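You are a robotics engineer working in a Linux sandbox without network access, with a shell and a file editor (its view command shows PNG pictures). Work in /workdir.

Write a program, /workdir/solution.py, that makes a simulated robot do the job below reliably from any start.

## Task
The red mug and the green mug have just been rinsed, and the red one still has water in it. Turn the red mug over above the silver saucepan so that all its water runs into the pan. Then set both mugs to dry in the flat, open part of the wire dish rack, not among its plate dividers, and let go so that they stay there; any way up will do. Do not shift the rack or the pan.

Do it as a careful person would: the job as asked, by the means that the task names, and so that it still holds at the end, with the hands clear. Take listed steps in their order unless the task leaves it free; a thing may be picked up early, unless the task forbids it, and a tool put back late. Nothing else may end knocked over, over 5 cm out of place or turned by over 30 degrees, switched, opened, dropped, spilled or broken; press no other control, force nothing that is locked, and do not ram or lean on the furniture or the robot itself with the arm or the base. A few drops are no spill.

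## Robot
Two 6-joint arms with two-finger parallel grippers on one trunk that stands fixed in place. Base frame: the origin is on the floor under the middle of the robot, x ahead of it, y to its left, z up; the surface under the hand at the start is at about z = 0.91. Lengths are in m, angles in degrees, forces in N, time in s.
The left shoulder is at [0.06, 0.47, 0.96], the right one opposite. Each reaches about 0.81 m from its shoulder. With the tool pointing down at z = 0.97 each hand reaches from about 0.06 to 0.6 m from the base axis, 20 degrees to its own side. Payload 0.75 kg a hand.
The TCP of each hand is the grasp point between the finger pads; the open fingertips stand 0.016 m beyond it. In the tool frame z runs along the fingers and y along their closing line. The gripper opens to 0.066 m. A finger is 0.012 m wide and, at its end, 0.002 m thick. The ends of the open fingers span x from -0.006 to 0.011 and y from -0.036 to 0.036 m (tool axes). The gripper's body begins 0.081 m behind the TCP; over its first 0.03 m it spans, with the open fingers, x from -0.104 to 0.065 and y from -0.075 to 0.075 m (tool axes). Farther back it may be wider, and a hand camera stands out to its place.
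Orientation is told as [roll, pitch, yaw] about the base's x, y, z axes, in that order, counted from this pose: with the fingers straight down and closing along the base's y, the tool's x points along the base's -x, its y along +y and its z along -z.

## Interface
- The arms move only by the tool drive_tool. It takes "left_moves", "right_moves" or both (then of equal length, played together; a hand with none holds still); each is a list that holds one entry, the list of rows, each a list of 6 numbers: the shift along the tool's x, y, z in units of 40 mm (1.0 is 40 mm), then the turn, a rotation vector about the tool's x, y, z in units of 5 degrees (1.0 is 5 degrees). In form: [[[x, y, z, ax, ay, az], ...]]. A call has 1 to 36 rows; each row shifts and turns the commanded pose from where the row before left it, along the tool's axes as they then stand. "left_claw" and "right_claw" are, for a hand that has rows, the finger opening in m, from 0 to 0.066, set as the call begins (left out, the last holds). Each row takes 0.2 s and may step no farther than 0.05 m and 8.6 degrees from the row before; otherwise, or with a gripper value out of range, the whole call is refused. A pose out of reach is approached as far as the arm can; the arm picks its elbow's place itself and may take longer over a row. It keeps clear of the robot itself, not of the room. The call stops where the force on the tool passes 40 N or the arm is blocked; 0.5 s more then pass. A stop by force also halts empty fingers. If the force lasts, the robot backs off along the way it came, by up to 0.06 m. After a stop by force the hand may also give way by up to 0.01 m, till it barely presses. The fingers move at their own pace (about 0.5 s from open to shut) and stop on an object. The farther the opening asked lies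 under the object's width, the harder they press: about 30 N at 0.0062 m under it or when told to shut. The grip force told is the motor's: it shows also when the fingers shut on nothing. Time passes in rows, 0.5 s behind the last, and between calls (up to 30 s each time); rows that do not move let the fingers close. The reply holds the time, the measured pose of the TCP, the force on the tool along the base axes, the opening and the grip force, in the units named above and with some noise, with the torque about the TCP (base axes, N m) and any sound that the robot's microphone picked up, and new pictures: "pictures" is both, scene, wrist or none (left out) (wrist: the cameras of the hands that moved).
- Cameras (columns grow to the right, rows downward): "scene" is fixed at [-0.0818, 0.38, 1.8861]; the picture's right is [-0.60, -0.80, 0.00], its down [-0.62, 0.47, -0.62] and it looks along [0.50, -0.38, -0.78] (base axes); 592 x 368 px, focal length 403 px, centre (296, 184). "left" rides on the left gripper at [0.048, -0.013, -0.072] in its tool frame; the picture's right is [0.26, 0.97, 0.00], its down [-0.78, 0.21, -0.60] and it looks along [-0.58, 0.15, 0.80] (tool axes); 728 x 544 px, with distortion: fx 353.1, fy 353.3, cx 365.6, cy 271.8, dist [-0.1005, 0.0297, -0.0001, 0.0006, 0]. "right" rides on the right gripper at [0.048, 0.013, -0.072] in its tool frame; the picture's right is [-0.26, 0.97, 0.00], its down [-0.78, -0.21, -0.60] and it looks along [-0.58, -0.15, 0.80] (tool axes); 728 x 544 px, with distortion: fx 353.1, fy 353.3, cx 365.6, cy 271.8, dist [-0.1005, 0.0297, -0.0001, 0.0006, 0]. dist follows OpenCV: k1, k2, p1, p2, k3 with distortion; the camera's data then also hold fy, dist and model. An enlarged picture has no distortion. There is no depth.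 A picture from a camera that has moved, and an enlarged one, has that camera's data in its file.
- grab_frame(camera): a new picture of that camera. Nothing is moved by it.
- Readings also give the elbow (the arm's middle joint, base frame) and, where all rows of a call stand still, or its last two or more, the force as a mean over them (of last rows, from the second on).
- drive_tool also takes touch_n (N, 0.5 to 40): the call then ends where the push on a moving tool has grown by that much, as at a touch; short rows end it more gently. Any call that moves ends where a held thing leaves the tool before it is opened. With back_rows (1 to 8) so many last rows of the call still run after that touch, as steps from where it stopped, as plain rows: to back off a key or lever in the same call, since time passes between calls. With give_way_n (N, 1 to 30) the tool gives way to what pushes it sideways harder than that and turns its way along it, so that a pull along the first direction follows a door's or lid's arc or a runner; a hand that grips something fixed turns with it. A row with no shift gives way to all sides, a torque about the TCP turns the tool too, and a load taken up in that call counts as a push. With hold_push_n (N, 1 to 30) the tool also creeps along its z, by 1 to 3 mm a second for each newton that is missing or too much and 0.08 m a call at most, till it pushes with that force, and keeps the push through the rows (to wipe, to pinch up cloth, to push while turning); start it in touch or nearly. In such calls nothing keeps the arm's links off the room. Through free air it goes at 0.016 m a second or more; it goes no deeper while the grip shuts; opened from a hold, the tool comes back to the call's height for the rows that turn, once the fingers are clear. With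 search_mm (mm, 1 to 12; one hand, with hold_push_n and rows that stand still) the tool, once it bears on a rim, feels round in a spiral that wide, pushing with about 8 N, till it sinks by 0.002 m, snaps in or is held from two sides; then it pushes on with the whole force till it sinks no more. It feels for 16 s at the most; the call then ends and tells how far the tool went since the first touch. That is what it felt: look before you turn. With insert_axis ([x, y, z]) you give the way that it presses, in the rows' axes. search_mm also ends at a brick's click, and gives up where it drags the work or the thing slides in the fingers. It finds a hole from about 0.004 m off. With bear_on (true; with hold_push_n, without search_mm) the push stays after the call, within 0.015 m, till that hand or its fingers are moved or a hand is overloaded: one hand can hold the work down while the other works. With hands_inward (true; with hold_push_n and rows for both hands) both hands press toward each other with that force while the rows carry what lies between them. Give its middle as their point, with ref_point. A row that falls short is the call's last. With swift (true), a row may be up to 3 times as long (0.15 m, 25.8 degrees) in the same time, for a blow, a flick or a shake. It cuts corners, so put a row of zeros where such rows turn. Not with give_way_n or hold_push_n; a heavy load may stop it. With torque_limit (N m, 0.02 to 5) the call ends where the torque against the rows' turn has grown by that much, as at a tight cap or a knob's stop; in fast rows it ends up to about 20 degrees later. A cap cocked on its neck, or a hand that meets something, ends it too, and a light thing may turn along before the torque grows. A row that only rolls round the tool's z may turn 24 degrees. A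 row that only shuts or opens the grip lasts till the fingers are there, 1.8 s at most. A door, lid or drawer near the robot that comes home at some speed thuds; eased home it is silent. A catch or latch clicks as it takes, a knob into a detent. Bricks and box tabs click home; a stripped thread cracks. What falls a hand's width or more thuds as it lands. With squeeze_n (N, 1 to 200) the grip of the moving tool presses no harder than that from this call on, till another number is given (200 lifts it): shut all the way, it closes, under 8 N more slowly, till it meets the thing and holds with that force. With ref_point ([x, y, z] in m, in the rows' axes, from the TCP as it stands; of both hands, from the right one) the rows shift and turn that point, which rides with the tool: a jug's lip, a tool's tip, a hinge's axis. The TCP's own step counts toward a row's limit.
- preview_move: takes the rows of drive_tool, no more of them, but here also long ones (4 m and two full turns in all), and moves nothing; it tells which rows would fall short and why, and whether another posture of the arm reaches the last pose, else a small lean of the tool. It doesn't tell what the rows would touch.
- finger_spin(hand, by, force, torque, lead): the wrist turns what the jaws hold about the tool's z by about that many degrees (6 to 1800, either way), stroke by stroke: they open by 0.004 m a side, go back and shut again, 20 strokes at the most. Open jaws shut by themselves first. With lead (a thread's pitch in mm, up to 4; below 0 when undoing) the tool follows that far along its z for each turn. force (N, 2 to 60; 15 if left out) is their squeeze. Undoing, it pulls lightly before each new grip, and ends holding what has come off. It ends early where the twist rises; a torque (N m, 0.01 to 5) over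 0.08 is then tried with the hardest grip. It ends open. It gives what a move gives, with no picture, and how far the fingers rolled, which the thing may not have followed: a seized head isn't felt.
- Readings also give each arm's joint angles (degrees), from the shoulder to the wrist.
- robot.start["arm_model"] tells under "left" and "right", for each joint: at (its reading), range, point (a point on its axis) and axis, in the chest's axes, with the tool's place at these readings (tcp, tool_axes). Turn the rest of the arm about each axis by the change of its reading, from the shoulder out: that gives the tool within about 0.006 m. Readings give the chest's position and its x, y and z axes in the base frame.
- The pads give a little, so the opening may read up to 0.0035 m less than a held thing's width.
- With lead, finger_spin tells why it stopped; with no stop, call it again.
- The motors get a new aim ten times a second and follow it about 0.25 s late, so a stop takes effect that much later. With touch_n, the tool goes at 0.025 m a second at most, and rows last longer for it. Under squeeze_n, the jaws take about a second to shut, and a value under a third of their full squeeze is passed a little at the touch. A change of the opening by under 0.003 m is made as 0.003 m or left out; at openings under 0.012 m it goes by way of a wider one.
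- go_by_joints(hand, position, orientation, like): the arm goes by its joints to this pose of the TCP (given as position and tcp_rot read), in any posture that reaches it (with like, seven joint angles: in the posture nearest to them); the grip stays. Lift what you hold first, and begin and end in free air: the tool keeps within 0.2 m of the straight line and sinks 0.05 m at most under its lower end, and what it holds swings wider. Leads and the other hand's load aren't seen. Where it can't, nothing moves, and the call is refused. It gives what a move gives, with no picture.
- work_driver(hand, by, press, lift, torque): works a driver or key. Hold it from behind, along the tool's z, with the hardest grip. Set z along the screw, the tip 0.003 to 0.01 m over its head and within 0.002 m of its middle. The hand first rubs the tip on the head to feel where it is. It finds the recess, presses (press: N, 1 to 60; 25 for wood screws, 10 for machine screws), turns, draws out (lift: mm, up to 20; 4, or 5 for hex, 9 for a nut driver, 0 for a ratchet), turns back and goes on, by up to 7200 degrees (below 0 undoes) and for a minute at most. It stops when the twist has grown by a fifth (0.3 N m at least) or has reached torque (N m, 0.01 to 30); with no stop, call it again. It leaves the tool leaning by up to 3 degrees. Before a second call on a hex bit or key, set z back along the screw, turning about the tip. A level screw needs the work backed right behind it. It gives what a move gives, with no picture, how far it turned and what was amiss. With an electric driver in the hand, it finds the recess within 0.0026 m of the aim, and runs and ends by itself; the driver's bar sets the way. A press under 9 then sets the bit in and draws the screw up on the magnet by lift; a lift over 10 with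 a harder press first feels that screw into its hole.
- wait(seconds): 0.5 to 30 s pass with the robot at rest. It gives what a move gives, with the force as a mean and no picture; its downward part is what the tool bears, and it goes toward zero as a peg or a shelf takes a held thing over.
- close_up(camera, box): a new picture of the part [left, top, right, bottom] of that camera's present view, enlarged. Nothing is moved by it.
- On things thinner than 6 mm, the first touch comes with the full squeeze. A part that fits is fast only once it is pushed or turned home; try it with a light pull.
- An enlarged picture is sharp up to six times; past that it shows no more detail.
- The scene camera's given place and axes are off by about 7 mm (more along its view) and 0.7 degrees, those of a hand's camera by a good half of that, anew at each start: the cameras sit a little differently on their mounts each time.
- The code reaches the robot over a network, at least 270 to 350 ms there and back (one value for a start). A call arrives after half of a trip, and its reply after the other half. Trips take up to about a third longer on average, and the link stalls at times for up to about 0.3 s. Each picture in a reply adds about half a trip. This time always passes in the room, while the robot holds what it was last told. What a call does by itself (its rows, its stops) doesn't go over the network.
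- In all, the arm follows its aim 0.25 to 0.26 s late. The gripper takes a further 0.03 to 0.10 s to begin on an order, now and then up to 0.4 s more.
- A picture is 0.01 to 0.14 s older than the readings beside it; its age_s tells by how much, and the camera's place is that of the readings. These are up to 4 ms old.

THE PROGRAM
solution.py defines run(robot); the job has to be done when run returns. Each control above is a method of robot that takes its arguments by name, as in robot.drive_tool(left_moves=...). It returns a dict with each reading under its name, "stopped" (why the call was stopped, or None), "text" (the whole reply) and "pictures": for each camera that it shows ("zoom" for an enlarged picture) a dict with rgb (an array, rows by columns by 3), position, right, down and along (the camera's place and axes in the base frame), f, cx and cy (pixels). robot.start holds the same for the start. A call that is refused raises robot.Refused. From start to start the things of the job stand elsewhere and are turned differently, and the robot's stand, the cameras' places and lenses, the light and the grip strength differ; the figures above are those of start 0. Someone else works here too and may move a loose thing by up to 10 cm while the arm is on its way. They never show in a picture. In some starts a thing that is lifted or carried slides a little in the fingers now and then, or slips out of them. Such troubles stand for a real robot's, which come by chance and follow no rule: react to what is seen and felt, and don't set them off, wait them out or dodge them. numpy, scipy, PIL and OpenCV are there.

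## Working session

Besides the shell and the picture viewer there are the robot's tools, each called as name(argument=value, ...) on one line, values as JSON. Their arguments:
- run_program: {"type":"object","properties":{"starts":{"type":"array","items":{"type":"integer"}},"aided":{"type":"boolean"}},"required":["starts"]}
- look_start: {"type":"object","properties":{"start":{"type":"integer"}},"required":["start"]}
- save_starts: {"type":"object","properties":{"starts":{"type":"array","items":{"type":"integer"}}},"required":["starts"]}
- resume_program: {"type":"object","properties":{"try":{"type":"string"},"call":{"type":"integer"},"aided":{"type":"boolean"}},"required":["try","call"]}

Start 0 reads:
t: 0.0
left_position: [0.3001, 0.4693, 1.1586]
left_tcp_rot: [0.0, 0.2, 0.0]
left_wrist_force: [-0.3, -0.1, 0.2]
left_torque: [0.0, 0.03, -0.01]
left_gripper_width: 0.0659
left_gripper_force: 0.0
left_joint angles: [0.1, -19.4, 0.0, 90.8, 0.0, 108.8, 0.1]
left_elbow: [0.017, 0.4699, 1.2628]
right_position: [0.3004, -0.4703, 1.1585]
right_tcp_rot: [-0.1, 0.3, 0.1]
right_wrist_force: [-0.8, -0.1, -0.1]
right_torque: [-0.01, 0.02, 0.04]
right_gripper_width: 0.0659
right_gripper_force: 0.1
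right_joint angles: [0.0, -19.3, 0.0, 90.8, -0.1, 108.9, -0.1]
right_elbow: [0.0169, -0.4699, 1.263]
chest position: [-0.0, 0.0001, 0.96]
chest axes: [[1.0, 0.0, 0.0], [0.0, 1.0, 0.0], [0.0, 0.0, 1.0]]
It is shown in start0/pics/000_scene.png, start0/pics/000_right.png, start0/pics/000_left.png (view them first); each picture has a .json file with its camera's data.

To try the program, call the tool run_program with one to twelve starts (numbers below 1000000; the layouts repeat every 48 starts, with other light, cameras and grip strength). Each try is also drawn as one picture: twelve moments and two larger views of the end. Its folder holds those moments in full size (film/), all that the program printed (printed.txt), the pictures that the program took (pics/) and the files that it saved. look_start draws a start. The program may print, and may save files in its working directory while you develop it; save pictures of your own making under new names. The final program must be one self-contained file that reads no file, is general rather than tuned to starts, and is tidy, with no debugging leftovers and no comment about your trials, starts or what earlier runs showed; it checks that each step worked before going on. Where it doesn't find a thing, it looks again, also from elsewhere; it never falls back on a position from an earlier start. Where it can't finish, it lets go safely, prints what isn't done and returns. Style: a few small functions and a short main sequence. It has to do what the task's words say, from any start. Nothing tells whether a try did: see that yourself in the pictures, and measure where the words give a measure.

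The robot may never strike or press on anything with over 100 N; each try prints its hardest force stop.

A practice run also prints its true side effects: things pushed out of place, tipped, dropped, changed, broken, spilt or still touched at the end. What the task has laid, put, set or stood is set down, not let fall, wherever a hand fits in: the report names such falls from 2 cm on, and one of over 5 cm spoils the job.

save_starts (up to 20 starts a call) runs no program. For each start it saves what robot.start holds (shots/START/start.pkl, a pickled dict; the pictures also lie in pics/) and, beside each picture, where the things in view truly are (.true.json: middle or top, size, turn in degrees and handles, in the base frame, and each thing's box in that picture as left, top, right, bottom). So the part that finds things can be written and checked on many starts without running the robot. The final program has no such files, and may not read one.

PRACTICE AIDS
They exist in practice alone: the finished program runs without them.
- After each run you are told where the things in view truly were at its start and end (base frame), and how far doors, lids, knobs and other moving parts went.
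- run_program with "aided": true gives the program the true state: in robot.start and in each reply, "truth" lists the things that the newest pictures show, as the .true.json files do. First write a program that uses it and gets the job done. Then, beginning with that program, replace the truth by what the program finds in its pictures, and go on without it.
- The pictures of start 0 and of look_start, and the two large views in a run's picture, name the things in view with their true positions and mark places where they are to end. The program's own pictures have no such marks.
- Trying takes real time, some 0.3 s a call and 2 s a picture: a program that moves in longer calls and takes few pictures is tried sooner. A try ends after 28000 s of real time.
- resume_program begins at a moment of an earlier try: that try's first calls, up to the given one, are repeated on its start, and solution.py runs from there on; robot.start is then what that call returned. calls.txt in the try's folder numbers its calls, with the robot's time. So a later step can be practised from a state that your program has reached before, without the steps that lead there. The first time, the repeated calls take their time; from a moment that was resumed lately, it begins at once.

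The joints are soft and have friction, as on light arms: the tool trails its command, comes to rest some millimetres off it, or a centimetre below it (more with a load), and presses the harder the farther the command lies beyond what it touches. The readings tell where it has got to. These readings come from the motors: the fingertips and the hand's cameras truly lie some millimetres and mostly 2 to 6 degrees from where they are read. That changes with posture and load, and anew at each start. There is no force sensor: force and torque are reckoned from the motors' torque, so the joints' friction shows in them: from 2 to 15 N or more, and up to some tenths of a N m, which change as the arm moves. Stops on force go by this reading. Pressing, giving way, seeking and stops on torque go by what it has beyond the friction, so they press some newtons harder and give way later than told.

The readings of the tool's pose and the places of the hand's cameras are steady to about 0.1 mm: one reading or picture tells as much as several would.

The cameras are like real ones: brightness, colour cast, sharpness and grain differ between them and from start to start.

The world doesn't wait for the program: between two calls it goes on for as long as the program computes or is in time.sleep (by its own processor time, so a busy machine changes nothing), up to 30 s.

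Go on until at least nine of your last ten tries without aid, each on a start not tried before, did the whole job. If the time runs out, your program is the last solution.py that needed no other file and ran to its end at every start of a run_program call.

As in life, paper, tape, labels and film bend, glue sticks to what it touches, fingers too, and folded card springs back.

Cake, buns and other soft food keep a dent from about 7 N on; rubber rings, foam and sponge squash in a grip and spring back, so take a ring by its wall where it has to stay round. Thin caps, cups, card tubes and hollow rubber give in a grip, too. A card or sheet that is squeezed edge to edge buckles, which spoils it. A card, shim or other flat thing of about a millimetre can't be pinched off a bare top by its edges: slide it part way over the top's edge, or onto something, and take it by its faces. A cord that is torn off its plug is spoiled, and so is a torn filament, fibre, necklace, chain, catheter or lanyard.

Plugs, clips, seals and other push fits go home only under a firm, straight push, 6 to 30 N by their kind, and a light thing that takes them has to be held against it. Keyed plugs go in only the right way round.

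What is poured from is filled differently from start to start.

```bash
cd /workdir; ls -laR . | head -50; cat start0/pics/*.json; nproc; python3 -V
```

```text
.:
total 16
drwxr-xr-x  4 agent agent 4096 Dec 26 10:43 .
drwxr-xr-x 22 root  root  4096 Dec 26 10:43 ..
drwxr-xr-x  2 agent agent 4096 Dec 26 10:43 pics
drwxr-xr-x  3 agent agent 4096 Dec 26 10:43 start0

./pics:
total 8
drwxr-xr-x 2 agent agent 4096 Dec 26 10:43 .
drwxr-xr-x 4 agent agent 4096 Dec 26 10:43 ..

./start0:
total 12
drwxr-xr-x 3 agent agent 4096 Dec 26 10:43 .
drwxr-xr-x 4 agent agent 4096 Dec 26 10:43 ..
drwxr-xr-x 2 agent agent 4096 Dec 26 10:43 pics

./start0/pics:
total 1536
drwxr-xr-x 2 agent agent   4096 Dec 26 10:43 .
drwxr-xr-x 3 agent agent   4096 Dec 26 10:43 ..
-rw-r--r-- 1 agent agent    276 Jan  1  1970 000_left.json
-rw-r--r-- 1 agent agent 572923 Jan  1  1970 000_left.png
-rw-r--r-- 1 agent agent    276 Jan  1  1970 000_right.json
-rw-r--r-- 1 agent agent 595108 Jan  1  1970 000_right.png
-rw-r--r-- 1 agent agent    198 Jan  1  1970 000_scene.json
-rw-r--r-- 1 agent agent 380757 Jan  1  1970 000_scene.png
{"position": [0.2519, 0.4569, 1.2309], "right": [-0.2561, 0.9666, 0.0023], "down": [0.7789, 0.205, 0.5928], "along": [0.5725, 0.1536, -0.8054], "f": 353.1, "cx": 365.6, "cy": 271.8, "fy": 353.3, "dist": [-0.1005, 0.0297, -0.0001, 0.0006, 0], "model": "radial", "age_s": 0.035}{"position": [0.2529, -0.4579, 1.2316], "right": [0.2547, 0.967, -0.0024], "down": [0.7798, -0.204, 0.5918], "along": [0.5718, -0.1526, -0.806], "f": 353.1, "cx": 365.6, "cy": 271.8, "fy": 353.3, "dist": [-0.1005, 0.0297, -0.0001, 0.0006, 0], "model": "radial", "age_s": 0.05}{"position": [-0.0818, 0.38, 1.8861], "right": [-0.6045, -0.7966, 0.0], "down": [-0.6236, 0.4732, -0.6223], "along": [0.4957, -0.3761, -0.7828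], "f": 402.8, "cx": 296.0, "cy": 184.0, "age_s": 0.063}2
Python 3.13.15
```

View /workdir/start0/pics/000_scene.png

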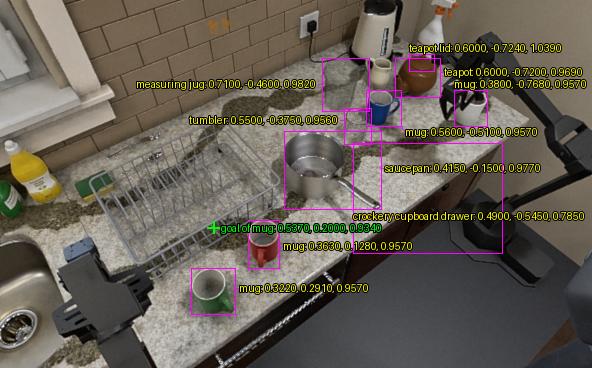

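View /workdir/start0/pics/000_right.png

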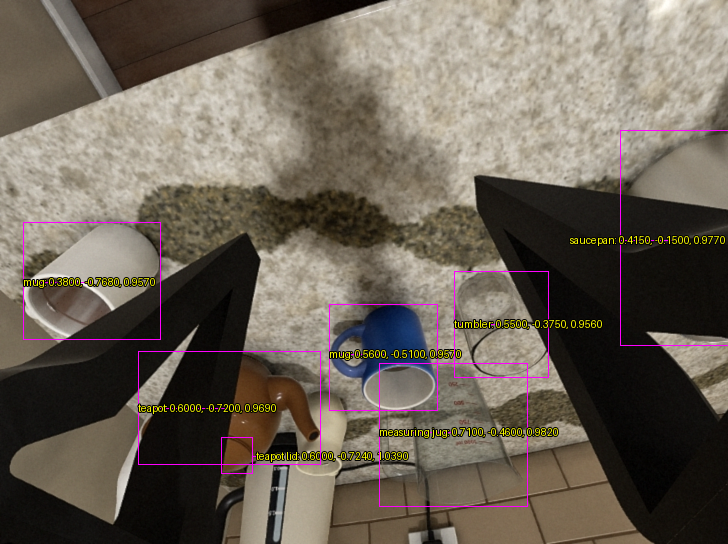

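View /workdir/start0/pics/000_left.png

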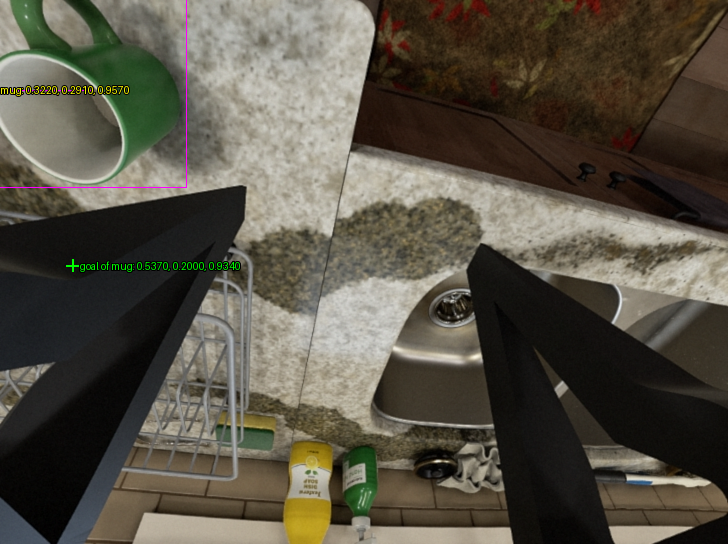

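save_starts(starts=[0,1,2,3,4,5,6,7,8,9,10,11,12,13,14,15,16,17,18,19])

```text
shots/0: start.pkl, pics/000_scene.true.json, pics/000_right.true.json, pics/000_left.true.json
shots/1: start.pkl, pics/000_scene.true.json, pics/000_right.true.json, pics/000_left.true.json
shots/2: start.pkl, pics/000_scene.true.json, pics/000_right.true.json, pics/000_left.true.json
shots/3: start.pkl, pics/000_scene.true.json, pics/000_right.true.json, pics/000_left.true.json
shots/4: start.pkl, pics/000_scene.true.json, pics/000_right.true.json, pics/000_left.true.json
shots/5: start.pkl, pics/000_scene.true.json, pics/000_right.true.json, pics/000_left.true.json
shots/6: start.pkl, pics/000_scene.true.json, pics/000_right.true.json, pics/000_left.true.json
shots/7: start.pkl, pics/000_scene.true.json, pics/000_right.true.json, pics/000_left.true.json
shots/8: start.pkl, pics/000_scene.true.json, pics/000_right.true.json, pics/000_left.true.json
shots/9: start.pkl, pics/000_scene.true.json, pics/000_right.true.json, pics/000_left.true.json
shots/10: start.pkl, pics/000_scene.true.json, pics/000_right.true.json, pics/000_left.true.json
shots/11: start.pkl, pics/000_scene.true.json, pics/000_right.true.json, pics/000_left.true.json
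shots/12: start.pkl, pics/000_scene.true.json, pics/000_right.true.json, pics/000_left.true.json
shots/13: start.pkl, pics/000_scene.true.json, pics/000_right.true.json, pics/000_left.true.json
shots/14: start.pkl, pics/000_scene.true.json, pics/000_right.true.json, pics/000_left.true.json
shots/15: start.pkl, pics/000_scene.true.json, pics/000_right.true.json, pics/000_left.true.json
shots/16: start.pkl, pics/000_scene.true.json, pics/000_right.true.json, pics/000_left.true.json
shots/17: start.pkl, pics/000_scene.true.json, pics/000_right.true.json, pics/000_left.true.json
shots/18: start.pkl, pics/000_scene.true.json, pics/000_right.true.json, pics/000_left.true.json
shots/19: start.pkl, pics/000_scene.true.json, pics/000_right.true.json, pics/000_left.true.json
```

```bash
cd /workdir; ls shots/0 shots/0/pics; cat shots/0/pics/000_scene.true.json; echo; python3 -c "
import pickle
s=pickle.load(open('shots/0/start.pkl','rb'))
for k,v in s.items():
    if k=='pictures':
        for c,p in v.items(): print(c,{a:(b if a!='rgb' else b.shape) for a,b in p.items()})
    else: print(k,repr(v))
"; pip list 2>/dev/null
```

```text
shots/0:
pics
start.pkl

shots/0/pics:
000_left.json
000_left.png
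000_left.true.json
000_right.json
000_right.png
000_right.true.json
000_scene.json
000_scene.png
000_scene.true.json
{"time_s": 0.0, "things": [{"name": "mug", "centre": [0.363, 0.128, 0.957], "size": [0.116, 0.078, 0.095], "yaw": 138.0, "tilt": 0, "foot_top_z": [0.91, 1.005], "handles": [[0.323, 0.164, 0.965]], "box": [248, 220, 279, 268]}, {"name": "saucepan", "centre": [0.415, -0.15, 0.977], "size": [0.345, 0.18, 0.133], "yaw": -179.0, "tilt": 0, "foot_top_z": [0.91, 1.043], "handles": [[0.305, -0.151, 1.026]], "box": [284, 131, 381, 209]}, {"name": "dish rack", "top": [0.537, 0.2, 0.934], "size": [0.38, 0.134], "yaw": -90.0}, {"name": "mug", "centre": [0.322, 0.291, 0.957], "size": [0.116, 0.078, 0.095], "yaw": -169.0, "tilt": 0, "foot_top_z": [0.91, 1.005], "handles": [[0.27, 0.281, 0.965]], "box": [191, 268, 235, 314]}, {"name": "mug", "centre": [0.56, -0.51, 0.957], "size": [0.116, 0.078, 0.095], "yaw": -120.0, "tilt": 0, "foot_top_z": [0.91, 1.005], "handles": [[0.533, -0.556, 0.965]], "box": [366, 90, 401, 126]}, {"name": "tumbler", "centre": [0.55, -0.375, 0.956], "size": [0.08, 0.078, 0.092], "yaw": -90.0, "tilt": 0, "foot_top_z": [0.91, 1.002], "box": [344, 108, 371, 144]}, {"name": "mug", "centre": [0.38, -0.768, 0.957], "size": [0.116, 0.078, 0.095], "yaw": -90.0, "tilt": 0, "foot_top_z": [0.91, 1.005], "handles": [[0.38, -0.822, 0.965]], "box": [454, 90, 487, 126]}, {"name": "teapot lid", "centre": [0.6, -0.724, 1.039], "size": [0.086, 0.086, 0.04], "yaw": -90.0, "tilt": 0, "foot_top_z": [1.019, 1.059], "handles": [[0.6, -0.724, 1.055]], "box": [409, 54, 434, 71]}, {"name": "crockery cupboard drawer", "centre": [0.49, -0.545, 0.785], "handles": [[0.254, -0.545, 0.804]], "moves": "slides", "axis": [-1.0, 0.0, 0.0], "now": 0.0, "shut_open": [0.0, 0.487], "box":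 [353, 143, 502, 253]}, {"name": "teapot", "centre": [0.6, -0.72, 0.969], "size": [0.253, 0.14, 0.119], "yaw": -90.0, "tilt": 0, "foot_top_z": [0.91, 1.029], "handles": [[0.6, -0.841, 0.978]], "box": [395, 58, 440, 97]}, {"name": "measuring jug", "centre": [0.71, -0.46, 0.982], "size": [0.173, 0.12, 0.145], "yaw": -110.0, "tilt": 0, "foot_top_z": [0.91, 1.055], "handles": [[0.683, -0.536, 0.99]], "box": [322, 58, 369, 111]}]}
stopped None
text 't: 0.0\nleft_position: [0.3001, 0.4693, 1.1586]\nleft_tcp_rot: [0.0, 0.2, 0.0]\nleft_wrist_force: [-0.3, -0.1, 0.2]\nleft_torque: [0.0, 0.03, -0.01]\nleft_gripper_width: 0.0659\nleft_gripper_force: 0.0\nleft_joint angles: [0.1, -19.4, 0.0, 90.8, 0.0, 108.8, 0.1]\nleft_elbow: [0.017, 0.4699, 1.2628]\nright_position: [0.3004, -0.4703, 1.1585]\nright_tcp_rot: [-0.1, 0.3, 0.1]\nright_wrist_force: [-0.8, -0.1, -0.1]\nright_torque: [-0.01, 0.02, 0.04]\nright_gripper_width: 0.0659\nright_gripper_force: 0.1\nright_joint angles: [0.0, -19.3, 0.0, 90.8, -0.1, 108.9, -0.1]\nright_elbow: [0.0169, -0.4699, 1.263]\nchest position: [-0.0, 0.0001, 0.96]\nchest axes: [[1.0, 0.0, 0.0], [0.0, 1.0, 0.0], [0.0, 0.0, 1.0]]'
t 0.0
left_position [0.3001, 0.4693, 1.1586]
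left_tcp_rot [0.0, 0.2, 0.0]
left_wrist_force [-0.3, -0.1, 0.2]
left_torque [0.0, 0.03, -0.01]
left_gripper_width 0.0659
left_gripper_force 0.0
left_joint angles [0.1, -19.4, 0.0, 90.8, 0.0, 108.8, 0.1]
left_elbow [0.017, 0.4699, 1.2628]
right_position [0.3004, -0.4703, 1.1585]
right_tcp_rot [-0.1, 0.3, 0.1]
right_wrist_force [-0.8, -0.1, -0.1]
right_torque [-0.01, 0.02, 0.04]
right_gripper_width 0.0659
right_gripper_force 0.1
right_joint angles [0.0, -19.3, 0.0, 90.8, -0.1, 108.9, -0.1]
right_elbow [0.0169, -0.4699, 1.263]
chest position [-0.0, 0.0001, 0.96]
chest axes [[1.0, 0.0, 0.0], [0.0, 1.0, 0.0], [0.0, 0.0, 1.0]]
scene {'position': array([-0.0818,  0.38  ,  1.8861]), 'right': array([-0.6045, -0.7966,  0.    ]), 'down': array([-0.6236,  0.4732, -0.6223]), 'along': array([ 0.4957, -0.3761, -0.7828]), 'f': 402.8, 'cx': 296.0, 'cy': 184.0, 'age_s': 0.063, 'rgb': (368, 592, 3)}
right {'position': array([ 0.2529, -0.4579,  1.2316]), 'right': array([ 0.2547,  0.967 , -0.0024]), 'down': array([ 0.7798, -0.204 ,  0.5918]), 'along': array([ 0.5718, -0.1526, -0.806 ]), 'f': 353.1, 'cx': 365.6, 'cy': 271.8, 'fy': 353.3, 'dist': array([-1.005e-01,  2.970e-02, -1.000e-04,  6.000e-04,  0.000e+00]), 'model': 'radial', 'age_s': 0.05, 'rgb': (544, 728, 3)}
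left {'position': array([0.2519, 0.4569, 1.2309]), 'right': array([-0.2561,  0.9666,  0.0023]), 'down': array([0.7789, 0.205 , 0.5928]), 'along': array([ 0.5725,  0.1536, -0.8054]), 'f': 353.1, 'cx': 365.6, 'cy': 271.8, 'fy': 353.3, 'dist': array([-1.005e-01,  2.970e-02, -1.000e-04,  6.000e-04,  0.000e+00]), 'model': 'radial', 'age_s': 0.035, 'rgb': (544, 728, 3)}
arm_model {'left': {'at': [0.14, -19.36, 0.0, 90.81, -0.04, 108.84, 0.09], 'range': [[-175.0, 175.0], [-104.0, 70.0], [0.0, 0.0], [2.0, 178.0], [-175.0, 175.0], [-105.0, 126.0], [-175.0, 175.0]], 'point': [[0.06, 0.47, -0.0481], [0.06, 0.47, 0.0], [0.06, 0.47, 0.0], [0.0168, 0.4701, 0.3028], [0.2064, 0.4696, 0.3664], [0.3012, 0.4694, 0.3982], [0.3006, 0.4695, 0.2935]], 'axis': [[0.0, 0.0, -1.0], [0.0024, 1.0, 0.0], [0.0, 0.0, 0.0], [0.0024, 1.0, 0.0], [-0.9481, 0.0023, -0.3181], [0.0022, 1.0, 0.0006], [0.0051, -0.0007, 1.0]], 'slides': [False, False, False, False, False, False, False], 'tcp': [0.3002, 0.4695, 0.1985], 'tool_axes': [[-1.0, -0.0002, 0.0043], [-0.0002, 1.0, 0.0007], [-0.0043, 0.0007, -1.0]]}, 'right': {'at': [-0.02, -19.29, 0.0, 90.76, -0.09, 108.89, -0.15], 'range': [[-175.0, 175.0], [-104.0, 70.0], [0.0, 0.0], [2.0, 178.0], [-175.0, 175.0], [-105.0, 126.0], [-175.0, 175.0]], 'point': [[0.06, -0.47, -0.048], [0.06, -0.47, 0.0], [0.06, -0.47, 0.0], [0.0171, -0.47, 0.3028], [0.2067, -0.47, 0.3664], [0.3016, -0.4701, 0.3982], [0.3009, -0.4702, 0.2934]], 'axis': [[0.0, 0.0, 1.0], [0.0003, 1.0, 0.0], [0.0, 0.0, 0.0], [0.0003, 1.0, 0.0], [0.9482, -0.0003, 0.3178], [0.0008, 1.0, -0.0014], [-0.0064, -0.0014, -1.0]], 'slides': [False, False, False, False, False, False, False], 'tcp': [0.3004, -0.4704, 0.1984], 'tool_axes': [[-1.0, -0.001, 0.0056], [-0.001, 1.0, -0.0014], [-0.0056, -0.0014, -1.0]]}}
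```

```bash
cd /workdir; cat > montage.py <<'E'
import sys, numpy as np, cv2, pickle
def montage(ims, cols):
    h,w=ims[0].shape[:2]
    rows=(len(ims)+cols-1)//cols
    M=np.zeros((rows*h,cols*w,3),np.uint8)
    for i,im in enumerate(ims):
        M[i//cols*h:(i//cols+1)*h,i%cols*w:(i%cols+1)*w]=im
    return M
if __name__=='__main__':
    out=sys.argv[1]; cam=sys.argv[2]; ims=[]
    for s in sys.argv[3:]:
        im=pickle.load(open(f'shots/{s}/start.pkl','rb'))['pictures'][cam]['rgb'][...,::-1].copy()
        cv2.putText(im,s,(5,25),0,0.9,(0,255,255),2); ims.append(im)
    cv2.imwrite(out,montage(ims,3))
E
mkdir -p v; python3 montage.py v/m1.png scene 0 1 2 3 4 5 6 7 8; python3 montage.py v/m2.png scene 9 10 11 12 13 14 15 16 17 
python3 - <<'E'
import json
for s in range(20):
    t=json.load(open(f'/workdir/shots/{s}/pics/000_scene.true.json'))['things']
    print('==',s)
    for o in t:
        if o['name'] in('mug','saucepan','dish rack'):
            print('  ',o['name'],o.get('centre',o.get('top')),o['size'],o['yaw'],o.get('handles'),o.get('foot_top_z'))
    print('    others:',[o['name'] for o in t if o['name'] not in('mug','saucepan','dish rack')])
E
```

```text
== 0
   mug [0.363, 0.128, 0.957] [0.116, 0.078, 0.095] 138.0 [[0.323, 0.164, 0.965]] [0.91, 1.005]
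   saucepan [0.415, -0.15, 0.977] [0.345, 0.18, 0.133] -179.0 [[0.305, -0.151, 1.026]] [0.91, 1.043]
   dish rack [0.537, 0.2, 0.934] [0.38, 0.134] -90.0 None None
   mug [0.322, 0.291, 0.957] [0.116, 0.078, 0.095] -169.0 [[0.27, 0.281, 0.965]] [0.91, 1.005]
   mug [0.56, -0.51, 0.957] [0.116, 0.078, 0.095] -120.0 [[0.533, -0.556, 0.965]] [0.91, 1.005]
   mug [0.38, -0.768, 0.957] [0.116, 0.078, 0.095] -90.0 [[0.38, -0.822, 0.965]] [0.91, 1.005]
    others: ['tumbler', 'teapot lid', 'crockery cupboard drawer', 'teapot', 'measuring jug']
== 1
   mug [0.338, -0.032, 0.957] [0.116, 0.078, 0.095] -171.0 [[0.285, -0.04, 0.965]] [0.91, 1.005]
   saucepan [0.508, -0.257, 0.977] [0.345, 0.18, 0.133] -178.0 [[0.398, -0.26, 1.026]] [0.91, 1.043]
   dish rack [0.557, 0.083, 0.934] [0.38, 0.134] -91.0 None None
   mug [0.369, 0.147, 0.957] [0.116, 0.078, 0.095] 128.0 [[0.335, 0.189, 0.965]] [0.91, 1.005]
   mug [0.61, -0.61, 0.957] [0.116, 0.078, 0.095] -120.0 [[0.583, -0.656, 0.965]] [0.91, 1.005]
    others: ['tumbler']
== 2
   mug [0.419, 0.01, 0.957] [0.116, 0.078, 0.095] 171.0 [[0.366, 0.018, 0.965]] [0.91, 1.005]
   saucepan [0.734, -0.233, 0.977] [0.345, 0.18, 0.133] 16.0 [[0.84, -0.202, 1.026]] [0.91, 1.043]
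   dish rack [0.637, 0.15, 0.934] [0.38, 0.134] -90.0 None None
   mug [0.41, 0.17, 0.957] [0.116, 0.078, 0.095] -134.0 [[0.372, 0.132, 0.965]] [0.91, 1.005]
   mug [0.66, -0.56, 0.957] [0.116, 0.078, 0.095] -120.0 [[0.633, -0.606, 0.965]] [0.91, 1.005]
   mug [0.48, -0.818, 0.957] [0.116, 0.078, 0.095] -90.0 [[0.48, -0.872, 0.965]] [0.91, 1.005]
    others: ['tumbler']
== 3
   mug [0.323, -0.019, 0.957] [0.116, 0.078, 0.095] 17.0 [[0.374, -0.003, 0.965]] [0.91, 1.005]
   saucepan [0.458, -0.267, 0.977] [0.345, 0.18, 0.133] -178.0 [[0.348, -0.27, 1.026]] [0.91, 1.043]
   dish rack [0.533, 0.056, 0.934] [0.38, 0.134] -84.0 None None
   mug [0.348, 0.27, 0.957] [0.116, 0.078, 0.095] -173.0 [[0.295, 0.263, 0.965]] [0.91, 1.005]
   mug [0.56, -0.56, 0.957] [0.116, 0.078, 0.095] -120.0 [[0.533, -0.606, 0.965]] [0.91, 1.005]
   mug [0.38, -0.818, 0.957] [0.116, 0.078, 0.095] -90.0 [[0.38, -0.872, 0.965]] [0.91, 1.005]
    others: ['tumbler', 'teapot lid']
== 4
   mug [0.373, 0.019, 0.957] [0.116, 0.078, 0.095] 33.0 [[0.418, 0.048, 0.965]] [0.91, 1.005]
   saucepan [0.695, -0.169, 0.977] [0.345, 0.18, 0.133] 1.0 [[0.805, -0.167, 1.026]] [0.91, 1.043]
   dish rack [0.733, 0.274, 0.934] [0.38, 0.134] 87.0 None None
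   mug [0.403, 0.313, 0.957] [0.116, 0.078, 0.095] 101.0 [[0.393, 0.365, 0.965]] [0.91, 1.005]
   mug [0.43, -0.718, 0.957] [0.116, 0.078, 0.095] -90.0 [[0.43, -0.772, 0.965]] [0.91, 1.005]
   mug [0.61, -0.46, 0.957] [0.116, 0.078, 0.095] -120.0 [[0.583, -0.506, 0.965]] [0.91, 1.005]
   dish rack [0.65, 0.278, 0.973] [0.42, 0.32, 0.125] 87.0 None [0.91, 1.035]
    others: ['tumbler', 'teapot lid', 'teapot', 'crockery cupboard drawer']
== 5
   mug [0.322, -0.036, 0.957] [0.116, 0.078, 0.095] 44.0 [[0.361, 0.001, 0.965]] [0.91, 1.005]
   saucepan [0.656, -0.142, 0.977] [0.345, 0.18, 0.133] 8.0 [[0.765, -0.126, 1.026]] [0.91, 1.043]
   dish rack [0.537, 0.2, 0.934] [0.38, 0.134] -90.0 None None
   mug [0.366, 0.124, 0.957] [0.116, 0.078, 0.095] -173.0 [[0.313, 0.117, 0.965]] [0.91, 1.005]
   mug [0.56, -0.51, 0.957] [0.116, 0.078, 0.095] -120.0 [[0.533, -0.556, 0.965]] [0.91, 1.005]
   mug [0.38, -0.768, 0.957] [0.116, 0.078, 0.095] -90.0 [[0.38, -0.822, 0.965]] [0.91, 1.005]
    others: ['tumbler', 'teapot lid', 'teapot']
== 6
   mug [0.409, -0.1, 0.957] [0.116, 0.078, 0.095] 17.0 [[0.46, -0.083, 0.965]] [0.91, 1.005]
   saucepan [0.68, -0.286, 0.977] [0.345, 0.18, 0.133] -14.0 [[0.787, -0.312, 1.026]] [0.91, 1.043]
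   dish rack [0.622, 0.132, 0.934] [0.38, 0.134] -87.0 None None
   mug [0.436, 0.254, 0.957] [0.116, 0.078, 0.095] 153.0 [[0.388, 0.278, 0.965]] [0.91, 1.005]
   mug [0.66, -0.61, 0.957] [0.116, 0.078, 0.095] -120.0 [[0.633, -0.656, 0.965]] [0.91, 1.005]
    others: ['tumbler']
== 7
   mug [0.366, -0.016, 0.957] [0.116, 0.078, 0.095] -113.0 [[0.345, -0.066, 0.965]] [0.91, 1.005]
   saucepan [0.61, -0.215, 0.977] [0.345, 0.18, 0.133] -4.0 [[0.72, -0.223, 1.026]] [0.91, 1.043]
   dish rack [0.587, 0.15, 0.934] [0.38, 0.134] -90.0 None None
   mug [0.446, 0.146, 0.957] [0.116, 0.078, 0.095] 83.0 [[0.453, 0.199, 0.965]] [0.91, 1.005]
   mug [0.61, -0.56, 0.957] [0.116, 0.078, 0.095] -120.0 [[0.583, -0.606, 0.965]] [0.91, 1.005]
   mug [0.43, -0.818, 0.957] [0.116, 0.078, 0.095] -90.0 [[0.43, -0.872, 0.965]] [0.91, 1.005]
    others: ['tumbler']
== 8
   mug [0.367, 0.05, 0.957] [0.116, 0.078, 0.095] -104.0 [[0.354, -0.002, 0.965]] [0.91, 1.005]
   saucepan [0.742, -0.18, 0.977] [0.345, 0.18, 0.133] -5.0 [[0.852, -0.19, 1.026]] [0.91, 1.043]
   dish rack [0.738, 0.2, 0.934] [0.38, 0.134] 95.0 None None
   mug [0.392, 0.27, 0.957] [0.116, 0.078, 0.095] 121.0 [[0.364, 0.316, 0.965]] [0.91, 1.005]
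   mug [0.61, -0.56, 0.957] [0.116, 0.078, 0.095] -120.0 [[0.583, -0.606, 0.965]] [0.91, 1.005]
   mug [0.43, -0.818, 0.957] [0.116, 0.078, 0.095] -90.0 [[0.43, -0.872, 0.965]] [0.91, 1.005]
    others: ['tumbler']
== 9
   mug [0.382, 0.001, 0.957] [0.116, 0.078, 0.095] -166.0 [[0.33, -0.012, 0.965]] [0.91, 1.005]
   saucepan [0.547, -0.223, 0.977] [0.345, 0.18, 0.133] -2.0 [[0.657, -0.226, 1.026]] [0.91, 1.043]
   dish rack [0.587, 0.2, 0.934] [0.38, 0.134] -90.0 None None
   mug [0.408, 0.319, 0.957] [0.116, 0.078, 0.095] 79.0 [[0.419, 0.371, 0.965]] [0.91, 1.005]
   mug [0.43, -0.768, 0.957] [0.116, 0.078, 0.095] -90.0 [[0.43, -0.822, 0.965]] [0.91, 1.005]
   mug [0.61, -0.51, 0.957] [0.116, 0.078, 0.095] -120.0 [[0.583, -0.556, 0.965]] [0.91, 1.005]
    others: ['tumbler', 'teapot lid', 'crockery cupboard drawer']
== 10
   mug [0.531, 0.031, 0.957] [0.116, 0.078, 0.095] 12.0 [[0.583, 0.042, 0.965]] [0.91, 1.005]
   saucepan [0.762, -0.174, 0.977] [0.345, 0.18, 0.133] -9.0 [[0.871, -0.191, 1.026]] [0.91, 1.043]
   dish rack [0.737, 0.2, 0.934] [0.38, 0.134] -90.0 None None
   mug [0.564, 0.176, 0.957] [0.116, 0.078, 0.095] 4.0 [[0.617, 0.18, 0.965]] [0.91, 1.005]
   mug [0.58, -0.768, 0.957] [0.116, 0.078, 0.095] -90.0 [[0.58, -0.822, 0.965]] [0.91, 1.005]
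    others: []
== 11
   mug [0.361, -0.095, 0.957] [0.116, 0.078, 0.095] -118.0 [[0.335, -0.142, 0.965]] [0.91, 1.005]
   saucepan [0.757, -0.237, 0.977] [0.345, 0.18, 0.133] 6.0 [[0.866, -0.225, 1.026]] [0.91, 1.043]
   dish rack [0.562, 0.103, 0.934] [0.38, 0.134] -83.0 None None
   mug [0.367, 0.071, 0.957] [0.116, 0.078, 0.095] -151.0 [[0.321, 0.045, 0.965]] [0.91, 1.005]
   mug [0.61, -0.61, 0.957] [0.116, 0.078, 0.095] -120.0 [[0.583, -0.656, 0.965]] [0.91, 1.005]
    others: ['tumbler']
== 12
   mug [0.361, -0.196, 0.957] [0.116, 0.078, 0.095] -177.0 [[0.308, -0.198, 0.965]] [0.91, 1.005]
   saucepan [0.652, -0.3, 0.977] [0.345, 0.18, 0.133] 0.0 [[0.762, -0.3, 1.026]] [0.91, 1.043]
   dish rack [0.587, 0.05, 0.934] [0.38, 0.134] -90.0 None None
   mug [0.402, 0.173, 0.957] [0.116, 0.078, 0.095] -1.0 [[0.455, 0.172, 0.965]] [0.91, 1.005]
   mug [0.61, -0.66, 0.957] [0.116, 0.078, 0.095] -120.0 [[0.583, -0.706, 0.965]] [0.91, 1.005]
    others: ['tumbler']
== 13
   mug [0.338, 0.022, 0.957] [0.116, 0.078, 0.095] 88.0 [[0.339, 0.075, 0.965]] [0.91, 1.005]
   saucepan [0.69, -0.258, 0.977] [0.345, 0.18, 0.133] 13.0 [[0.797, -0.233, 1.026]] [0.91, 1.043]
   dish rack [0.714, 0.125, 0.934] [0.38, 0.134] 94.0 None None
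   mug [0.385, 0.207, 0.957] [0.116, 0.078, 0.095] -93.0 [[0.382, 0.154, 0.965]] [0.91, 1.005]
   mug [0.61, -0.61, 0.957] [0.116, 0.078, 0.095] -120.0 [[0.583, -0.656, 0.965]] [0.91, 1.005]
    others: ['tumbler']
== 14
   mug [0.381, -0.042, 0.957] [0.116, 0.078, 0.095] -36.0 [[0.425, -0.073, 0.965]] [0.91, 1.005]
   saucepan [0.462, -0.236, 0.977] [0.345, 0.18, 0.133] 173.0 [[0.353, -0.222, 1.026]] [0.91, 1.043]
   dish rack [0.755, 0.188, 0.934] [0.38, 0.134] 85.0 None None
   mug [0.346, 0.198, 0.957] [0.116, 0.078, 0.095] -17.0 [[0.398, 0.183, 0.965]] [0.91, 1.005]
   mug [0.61, -0.61, 0.957] [0.116, 0.078, 0.095] -120.0 [[0.583, -0.656, 0.965]] [0.91, 1.005]
    others: ['tumbler']
== 15
   mug [0.345, -0.137, 0.957] [0.116, 0.078, 0.095] -91.0 [[0.343, -0.19, 0.965]] [0.91, 1.005]
   saucepan [0.581, -0.306, 0.977] [0.345, 0.18, 0.133] 7.0 [[0.69, -0.293, 1.026]] [0.91, 1.043]
   dish rack [0.684, 0.15, 0.934] [0.38, 0.134] 98.0 None None
   mug [0.281, 0.256, 0.957] [0.116, 0.078, 0.095] 99.0 [[0.272, 0.309, 0.965]] [0.91, 1.005]
   mug [0.56, -0.61, 0.957] [0.116, 0.078, 0.095] -120.0 [[0.533, -0.656, 0.965]] [0.91, 1.005]
   mug [0.38, -0.868, 0.957] [0.116, 0.078, 0.095] -90.0 [[0.38, -0.922, 0.965]] [0.91, 1.005]
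    others: ['tumbler']
== 16
   mug [0.387, -0.084, 0.957] [0.116, 0.078, 0.095] -22.0 [[0.436, -0.104, 0.965]] [0.91, 1.005]
   saucepan [0.652, -0.25, 0.977] [0.345, 0.18, 0.133] 0.0 [[0.762, -0.25, 1.026]] [0.91, 1.043]
   dish rack [0.594, 0.099, 0.934] [0.38, 0.134] -91.0 None None
   mug [0.419, 0.21, 0.957] [0.116, 0.078, 0.095] -155.0 [[0.37, 0.187, 0.965]] [0.91, 1.005]
   mug [0.61, -0.61, 0.957] [0.116, 0.078, 0.095] -120.0 [[0.583, -0.656, 0.965]] [0.91, 1.005]
    others: ['tumbler']
== 17
   mug [0.347, -0.138, 0.957] [0.116, 0.078, 0.095] -136.0 [[0.309, -0.175, 0.965]] [0.91, 1.005]
   saucepan [0.638, -0.221, 0.977] [0.345, 0.18, 0.133] 2.0 [[0.748, -0.217, 1.026]] [0.91, 1.043]
   dish rack [0.587, 0.15, 0.934] [0.38, 0.134] -90.0 None None
   mug [0.42, 0.243, 0.957] [0.116, 0.078, 0.095] 64.0 [[0.443, 0.291, 0.965]] [0.91, 1.005]
   mug [0.61, -0.56, 0.957] [0.116, 0.078, 0.095] -120.0 [[0.583, -0.606, 0.965]] [0.91, 1.005]
   mug [0.43, -0.818, 0.957] [0.116, 0.078, 0.095] -90.0 [[0.43, -0.872, 0.965]] [0.91, 1.005]
    others: ['tumbler']
== 18
   mug [0.401, 0.042, 0.957] [0.116, 0.078, 0.095] -46.0 [[0.439, 0.004, 0.965]] [0.91, 1.005]
   saucepan [0.684, -0.167, 0.977] [0.345, 0.18, 0.133] -7.0 [[0.793, -0.18, 1.026]] [0.91, 1.043]
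   dish rack [0.739, 0.233, 0.934] [0.38, 0.134] 89.0 None None
   mug [0.336, 0.277, 0.957] [0.116, 0.078, 0.095] -60.0 [[0.362, 0.231, 0.965]] [0.91, 1.005]
   mug [0.43, -0.768, 0.957] [0.116, 0.078, 0.095] -90.0 [[0.43, -0.822, 0.965]] [0.91, 1.005]
   mug [0.61, -0.51, 0.957] [0.116, 0.078, 0.095] -120.0 [[0.583, -0.556, 0.965]] [0.91, 1.005]
    others: ['tumbler', 'teapot lid', 'crockery cupboard drawer']
== 19
   mug [0.347, -0.014, 0.957] [0.116, 0.078, 0.095] -102.0 [[0.336, -0.066, 0.965]] [0.91, 1.005]
   saucepan [0.608, -0.302, 0.977] [0.345, 0.18, 0.133] 6.0 [[0.717, -0.291, 1.026]] [0.91, 1.043]
   mug [0.357, 0.246, 0.957] [0.116, 0.078, 0.095] 43.0 [[0.397, 0.282, 0.965]] [0.91, 1.005]
   mug [0.56, -0.61, 0.957] [0.116, 0.078, 0.095] -120.0 [[0.533, -0.656, 0.965]] [0.91, 1.005]
   mug [0.38, -0.868, 0.957] [0.116, 0.078, 0.095] -90.0 [[0.38, -0.922, 0.965]] [0.91, 1.005]
    others: ['tumbler']
```

View /workdir/v/m1.png

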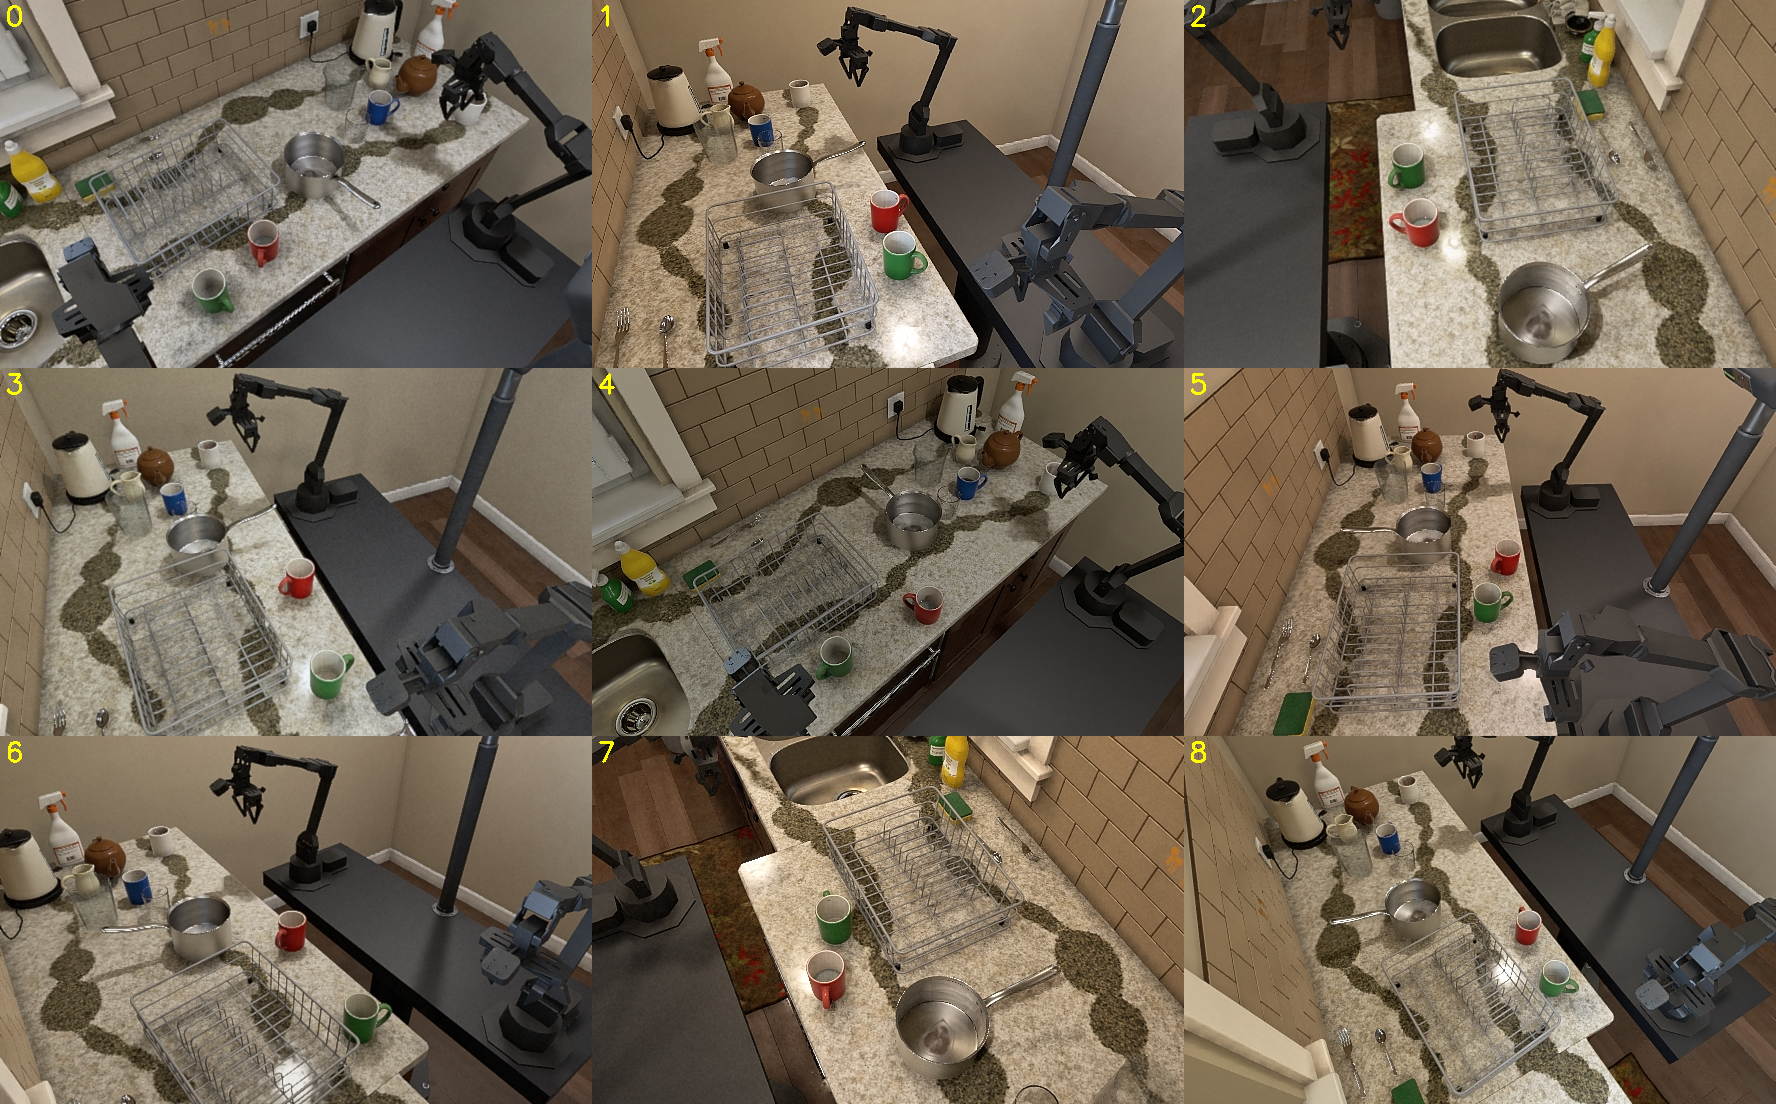

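View /workdir/v/m2.png

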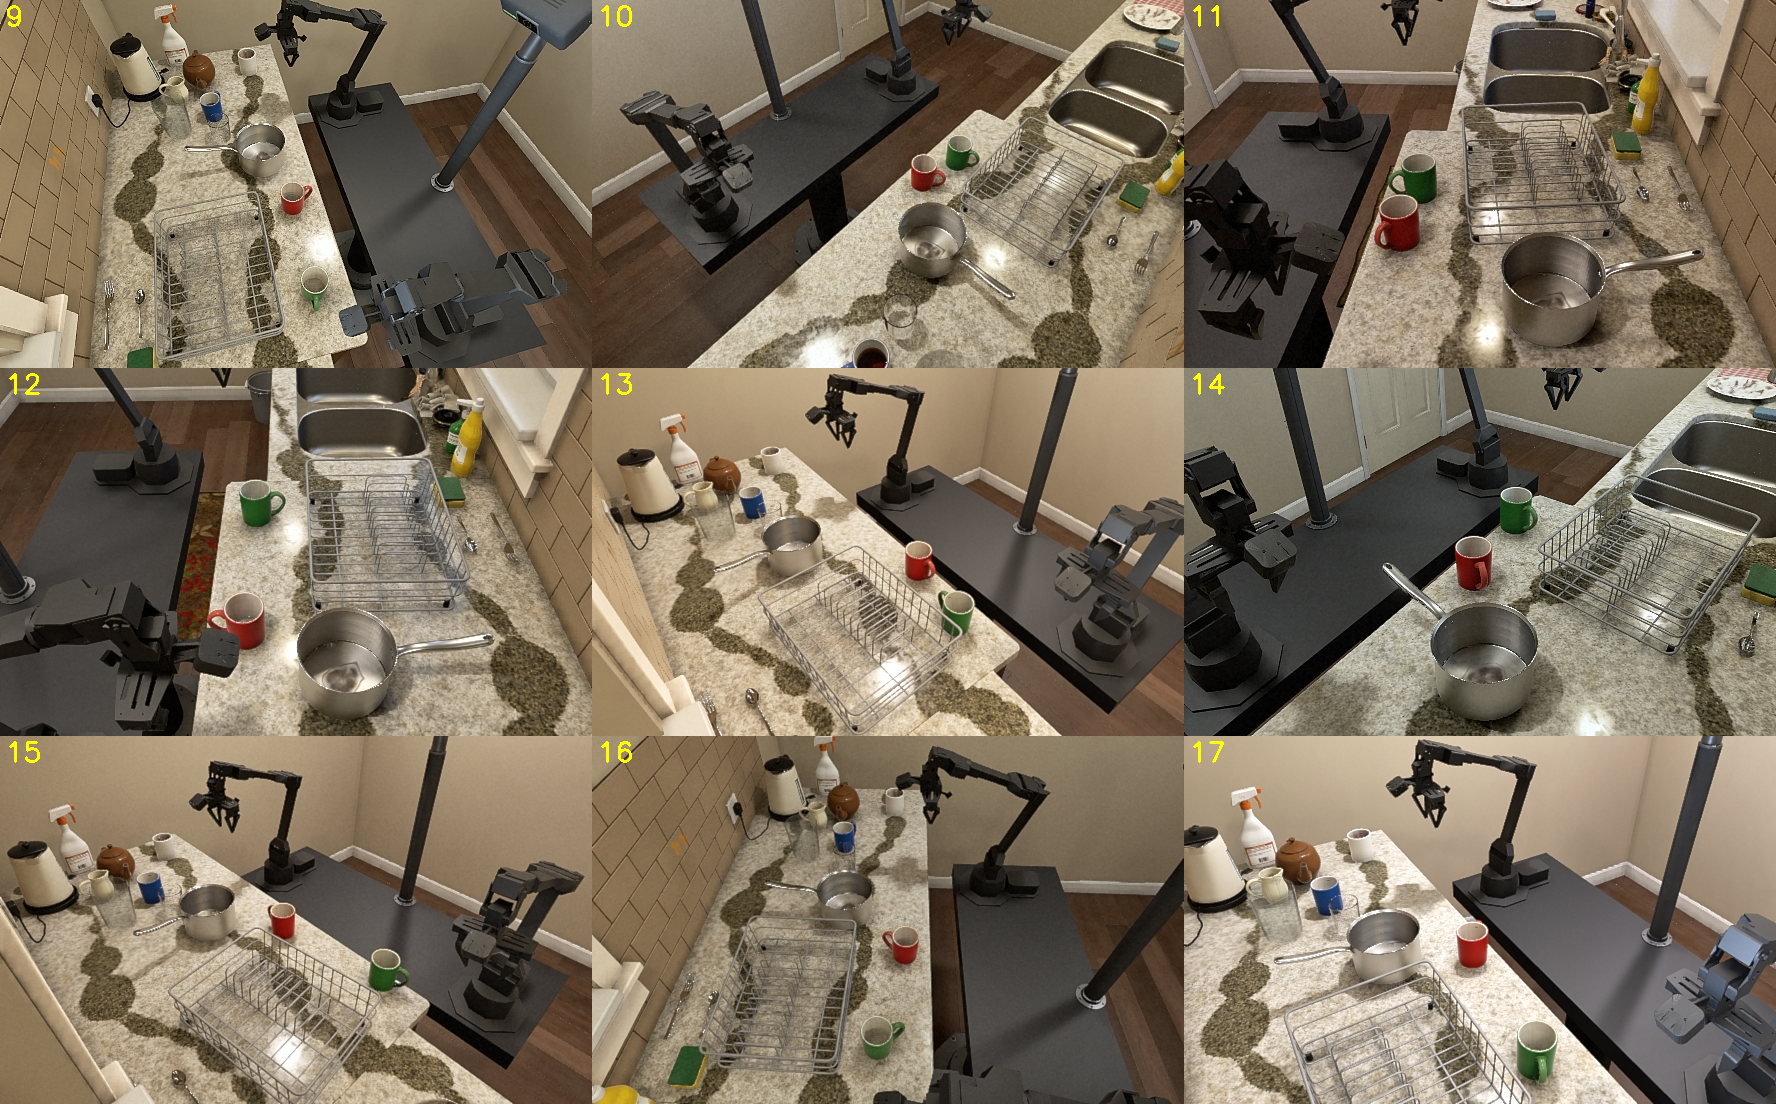

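save_starts(starts=[20,21,22,23,24,25,26,27,28,29,30,31,32,33,34,35,36,37,38,39])

```text
shots/20: start.pkl, pics/000_scene.true.json, pics/000_right.true.json, pics/000_left.true.json
shots/21: start.pkl, pics/000_scene.true.json, pics/000_right.true.json, pics/000_left.true.json
shots/22: start.pkl, pics/000_scene.true.json, pics/000_right.true.json, pics/000_left.true.json
shots/23: start.pkl, pics/000_scene.true.json, pics/000_right.true.json, pics/000_left.true.json
shots/24: start.pkl, pics/000_scene.true.json, pics/000_right.true.json, pics/000_left.true.json
shots/25: start.pkl, pics/000_scene.true.json, pics/000_right.true.json, pics/000_left.true.json
shots/26: start.pkl, pics/000_scene.true.json, pics/000_right.true.json, pics/000_left.true.json
shots/27: start.pkl, pics/000_scene.true.json, pics/000_right.true.json, pics/000_left.true.json
shots/28: start.pkl, pics/000_scene.true.json, pics/000_right.true.json, pics/000_left.true.json
shots/29: start.pkl, pics/000_scene.true.json, pics/000_right.true.json, pics/000_left.true.json
shots/30: start.pkl, pics/000_scene.true.json, pics/000_right.true.json, pics/000_left.true.json
shots/31: start.pkl, pics/000_scene.true.json, pics/000_right.true.json, pics/000_left.true.json
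shots/32: start.pkl, pics/000_scene.true.json, pics/000_right.true.json, pics/000_left.true.json
shots/33: start.pkl, pics/000_scene.true.json, pics/000_right.true.json, pics/000_left.true.json
shots/34: start.pkl, pics/000_scene.true.json, pics/000_right.true.json, pics/000_left.true.json
shots/35: start.pkl, pics/000_scene.true.json, pics/000_right.true.json, pics/000_left.true.json
shots/36: start.pkl, pics/000_scene.true.json, pics/000_right.true.json, pics/000_left.true.json
shots/37: start.pkl, pics/000_scene.true.json, pics/000_right.true.json, pics/000_left.true.json
shots/38: start.pkl, pics/000_scene.true.json, pics/000_right.true.json, pics/000_left.true.json
shots/39: start.pkl, pics/000_scene.true.json, pics/000_right.true.json, pics/000_left.true.json
```

save_starts(starts=[40,41,42,43,44,45,46,47,48,49,50,51,52,53,54,55,56,57,58,59])

```text
shots/40: start.pkl, pics/000_scene.true.json, pics/000_right.true.json, pics/000_left.true.json
shots/41: start.pkl, pics/000_scene.true.json, pics/000_right.true.json, pics/000_left.true.json
shots/42: start.pkl, pics/000_scene.true.json, pics/000_right.true.json, pics/000_left.true.json
shots/43: start.pkl, pics/000_scene.true.json, pics/000_right.true.json, pics/000_left.true.json
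shots/44: start.pkl, pics/000_scene.true.json, pics/000_right.true.json, pics/000_left.true.json
shots/45: start.pkl, pics/000_scene.true.json, pics/000_right.true.json, pics/000_left.true.json
shots/46: start.pkl, pics/000_scene.true.json, pics/000_right.true.json, pics/000_left.true.json
shots/47: start.pkl, pics/000_scene.true.json, pics/000_right.true.json, pics/000_left.true.json
shots/48: start.pkl, pics/000_scene.true.json, pics/000_right.true.json, pics/000_left.true.json
shots/49: start.pkl, pics/000_scene.true.json, pics/000_right.true.json, pics/000_left.true.json
shots/50: start.pkl, pics/000_scene.true.json, pics/000_right.true.json, pics/000_left.true.json
shots/51: start.pkl, pics/000_scene.true.json, pics/000_right.true.json, pics/000_left.true.json
shots/52: start.pkl, pics/000_scene.true.json, pics/000_right.true.json, pics/000_left.true.json
shots/53: start.pkl, pics/000_scene.true.json, pics/000_right.true.json, pics/000_left.true.json
shots/54: start.pkl, pics/000_scene.true.json, pics/000_right.true.json, pics/000_left.true.json
shots/55: start.pkl, pics/000_scene.true.json, pics/000_right.true.json, pics/000_left.true.json
shots/56: start.pkl, pics/000_scene.true.json, pics/000_right.true.json, pics/000_left.true.json
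shots/57: start.pkl, pics/000_scene.true.json, pics/000_right.true.json, pics/000_left.true.json
shots/58: start.pkl, pics/000_scene.true.json, pics/000_right.true.json, pics/000_left.true.json
shots/59: start.pkl, pics/000_scene.true.json, pics/000_right.true.json, pics/000_left.true.json
```

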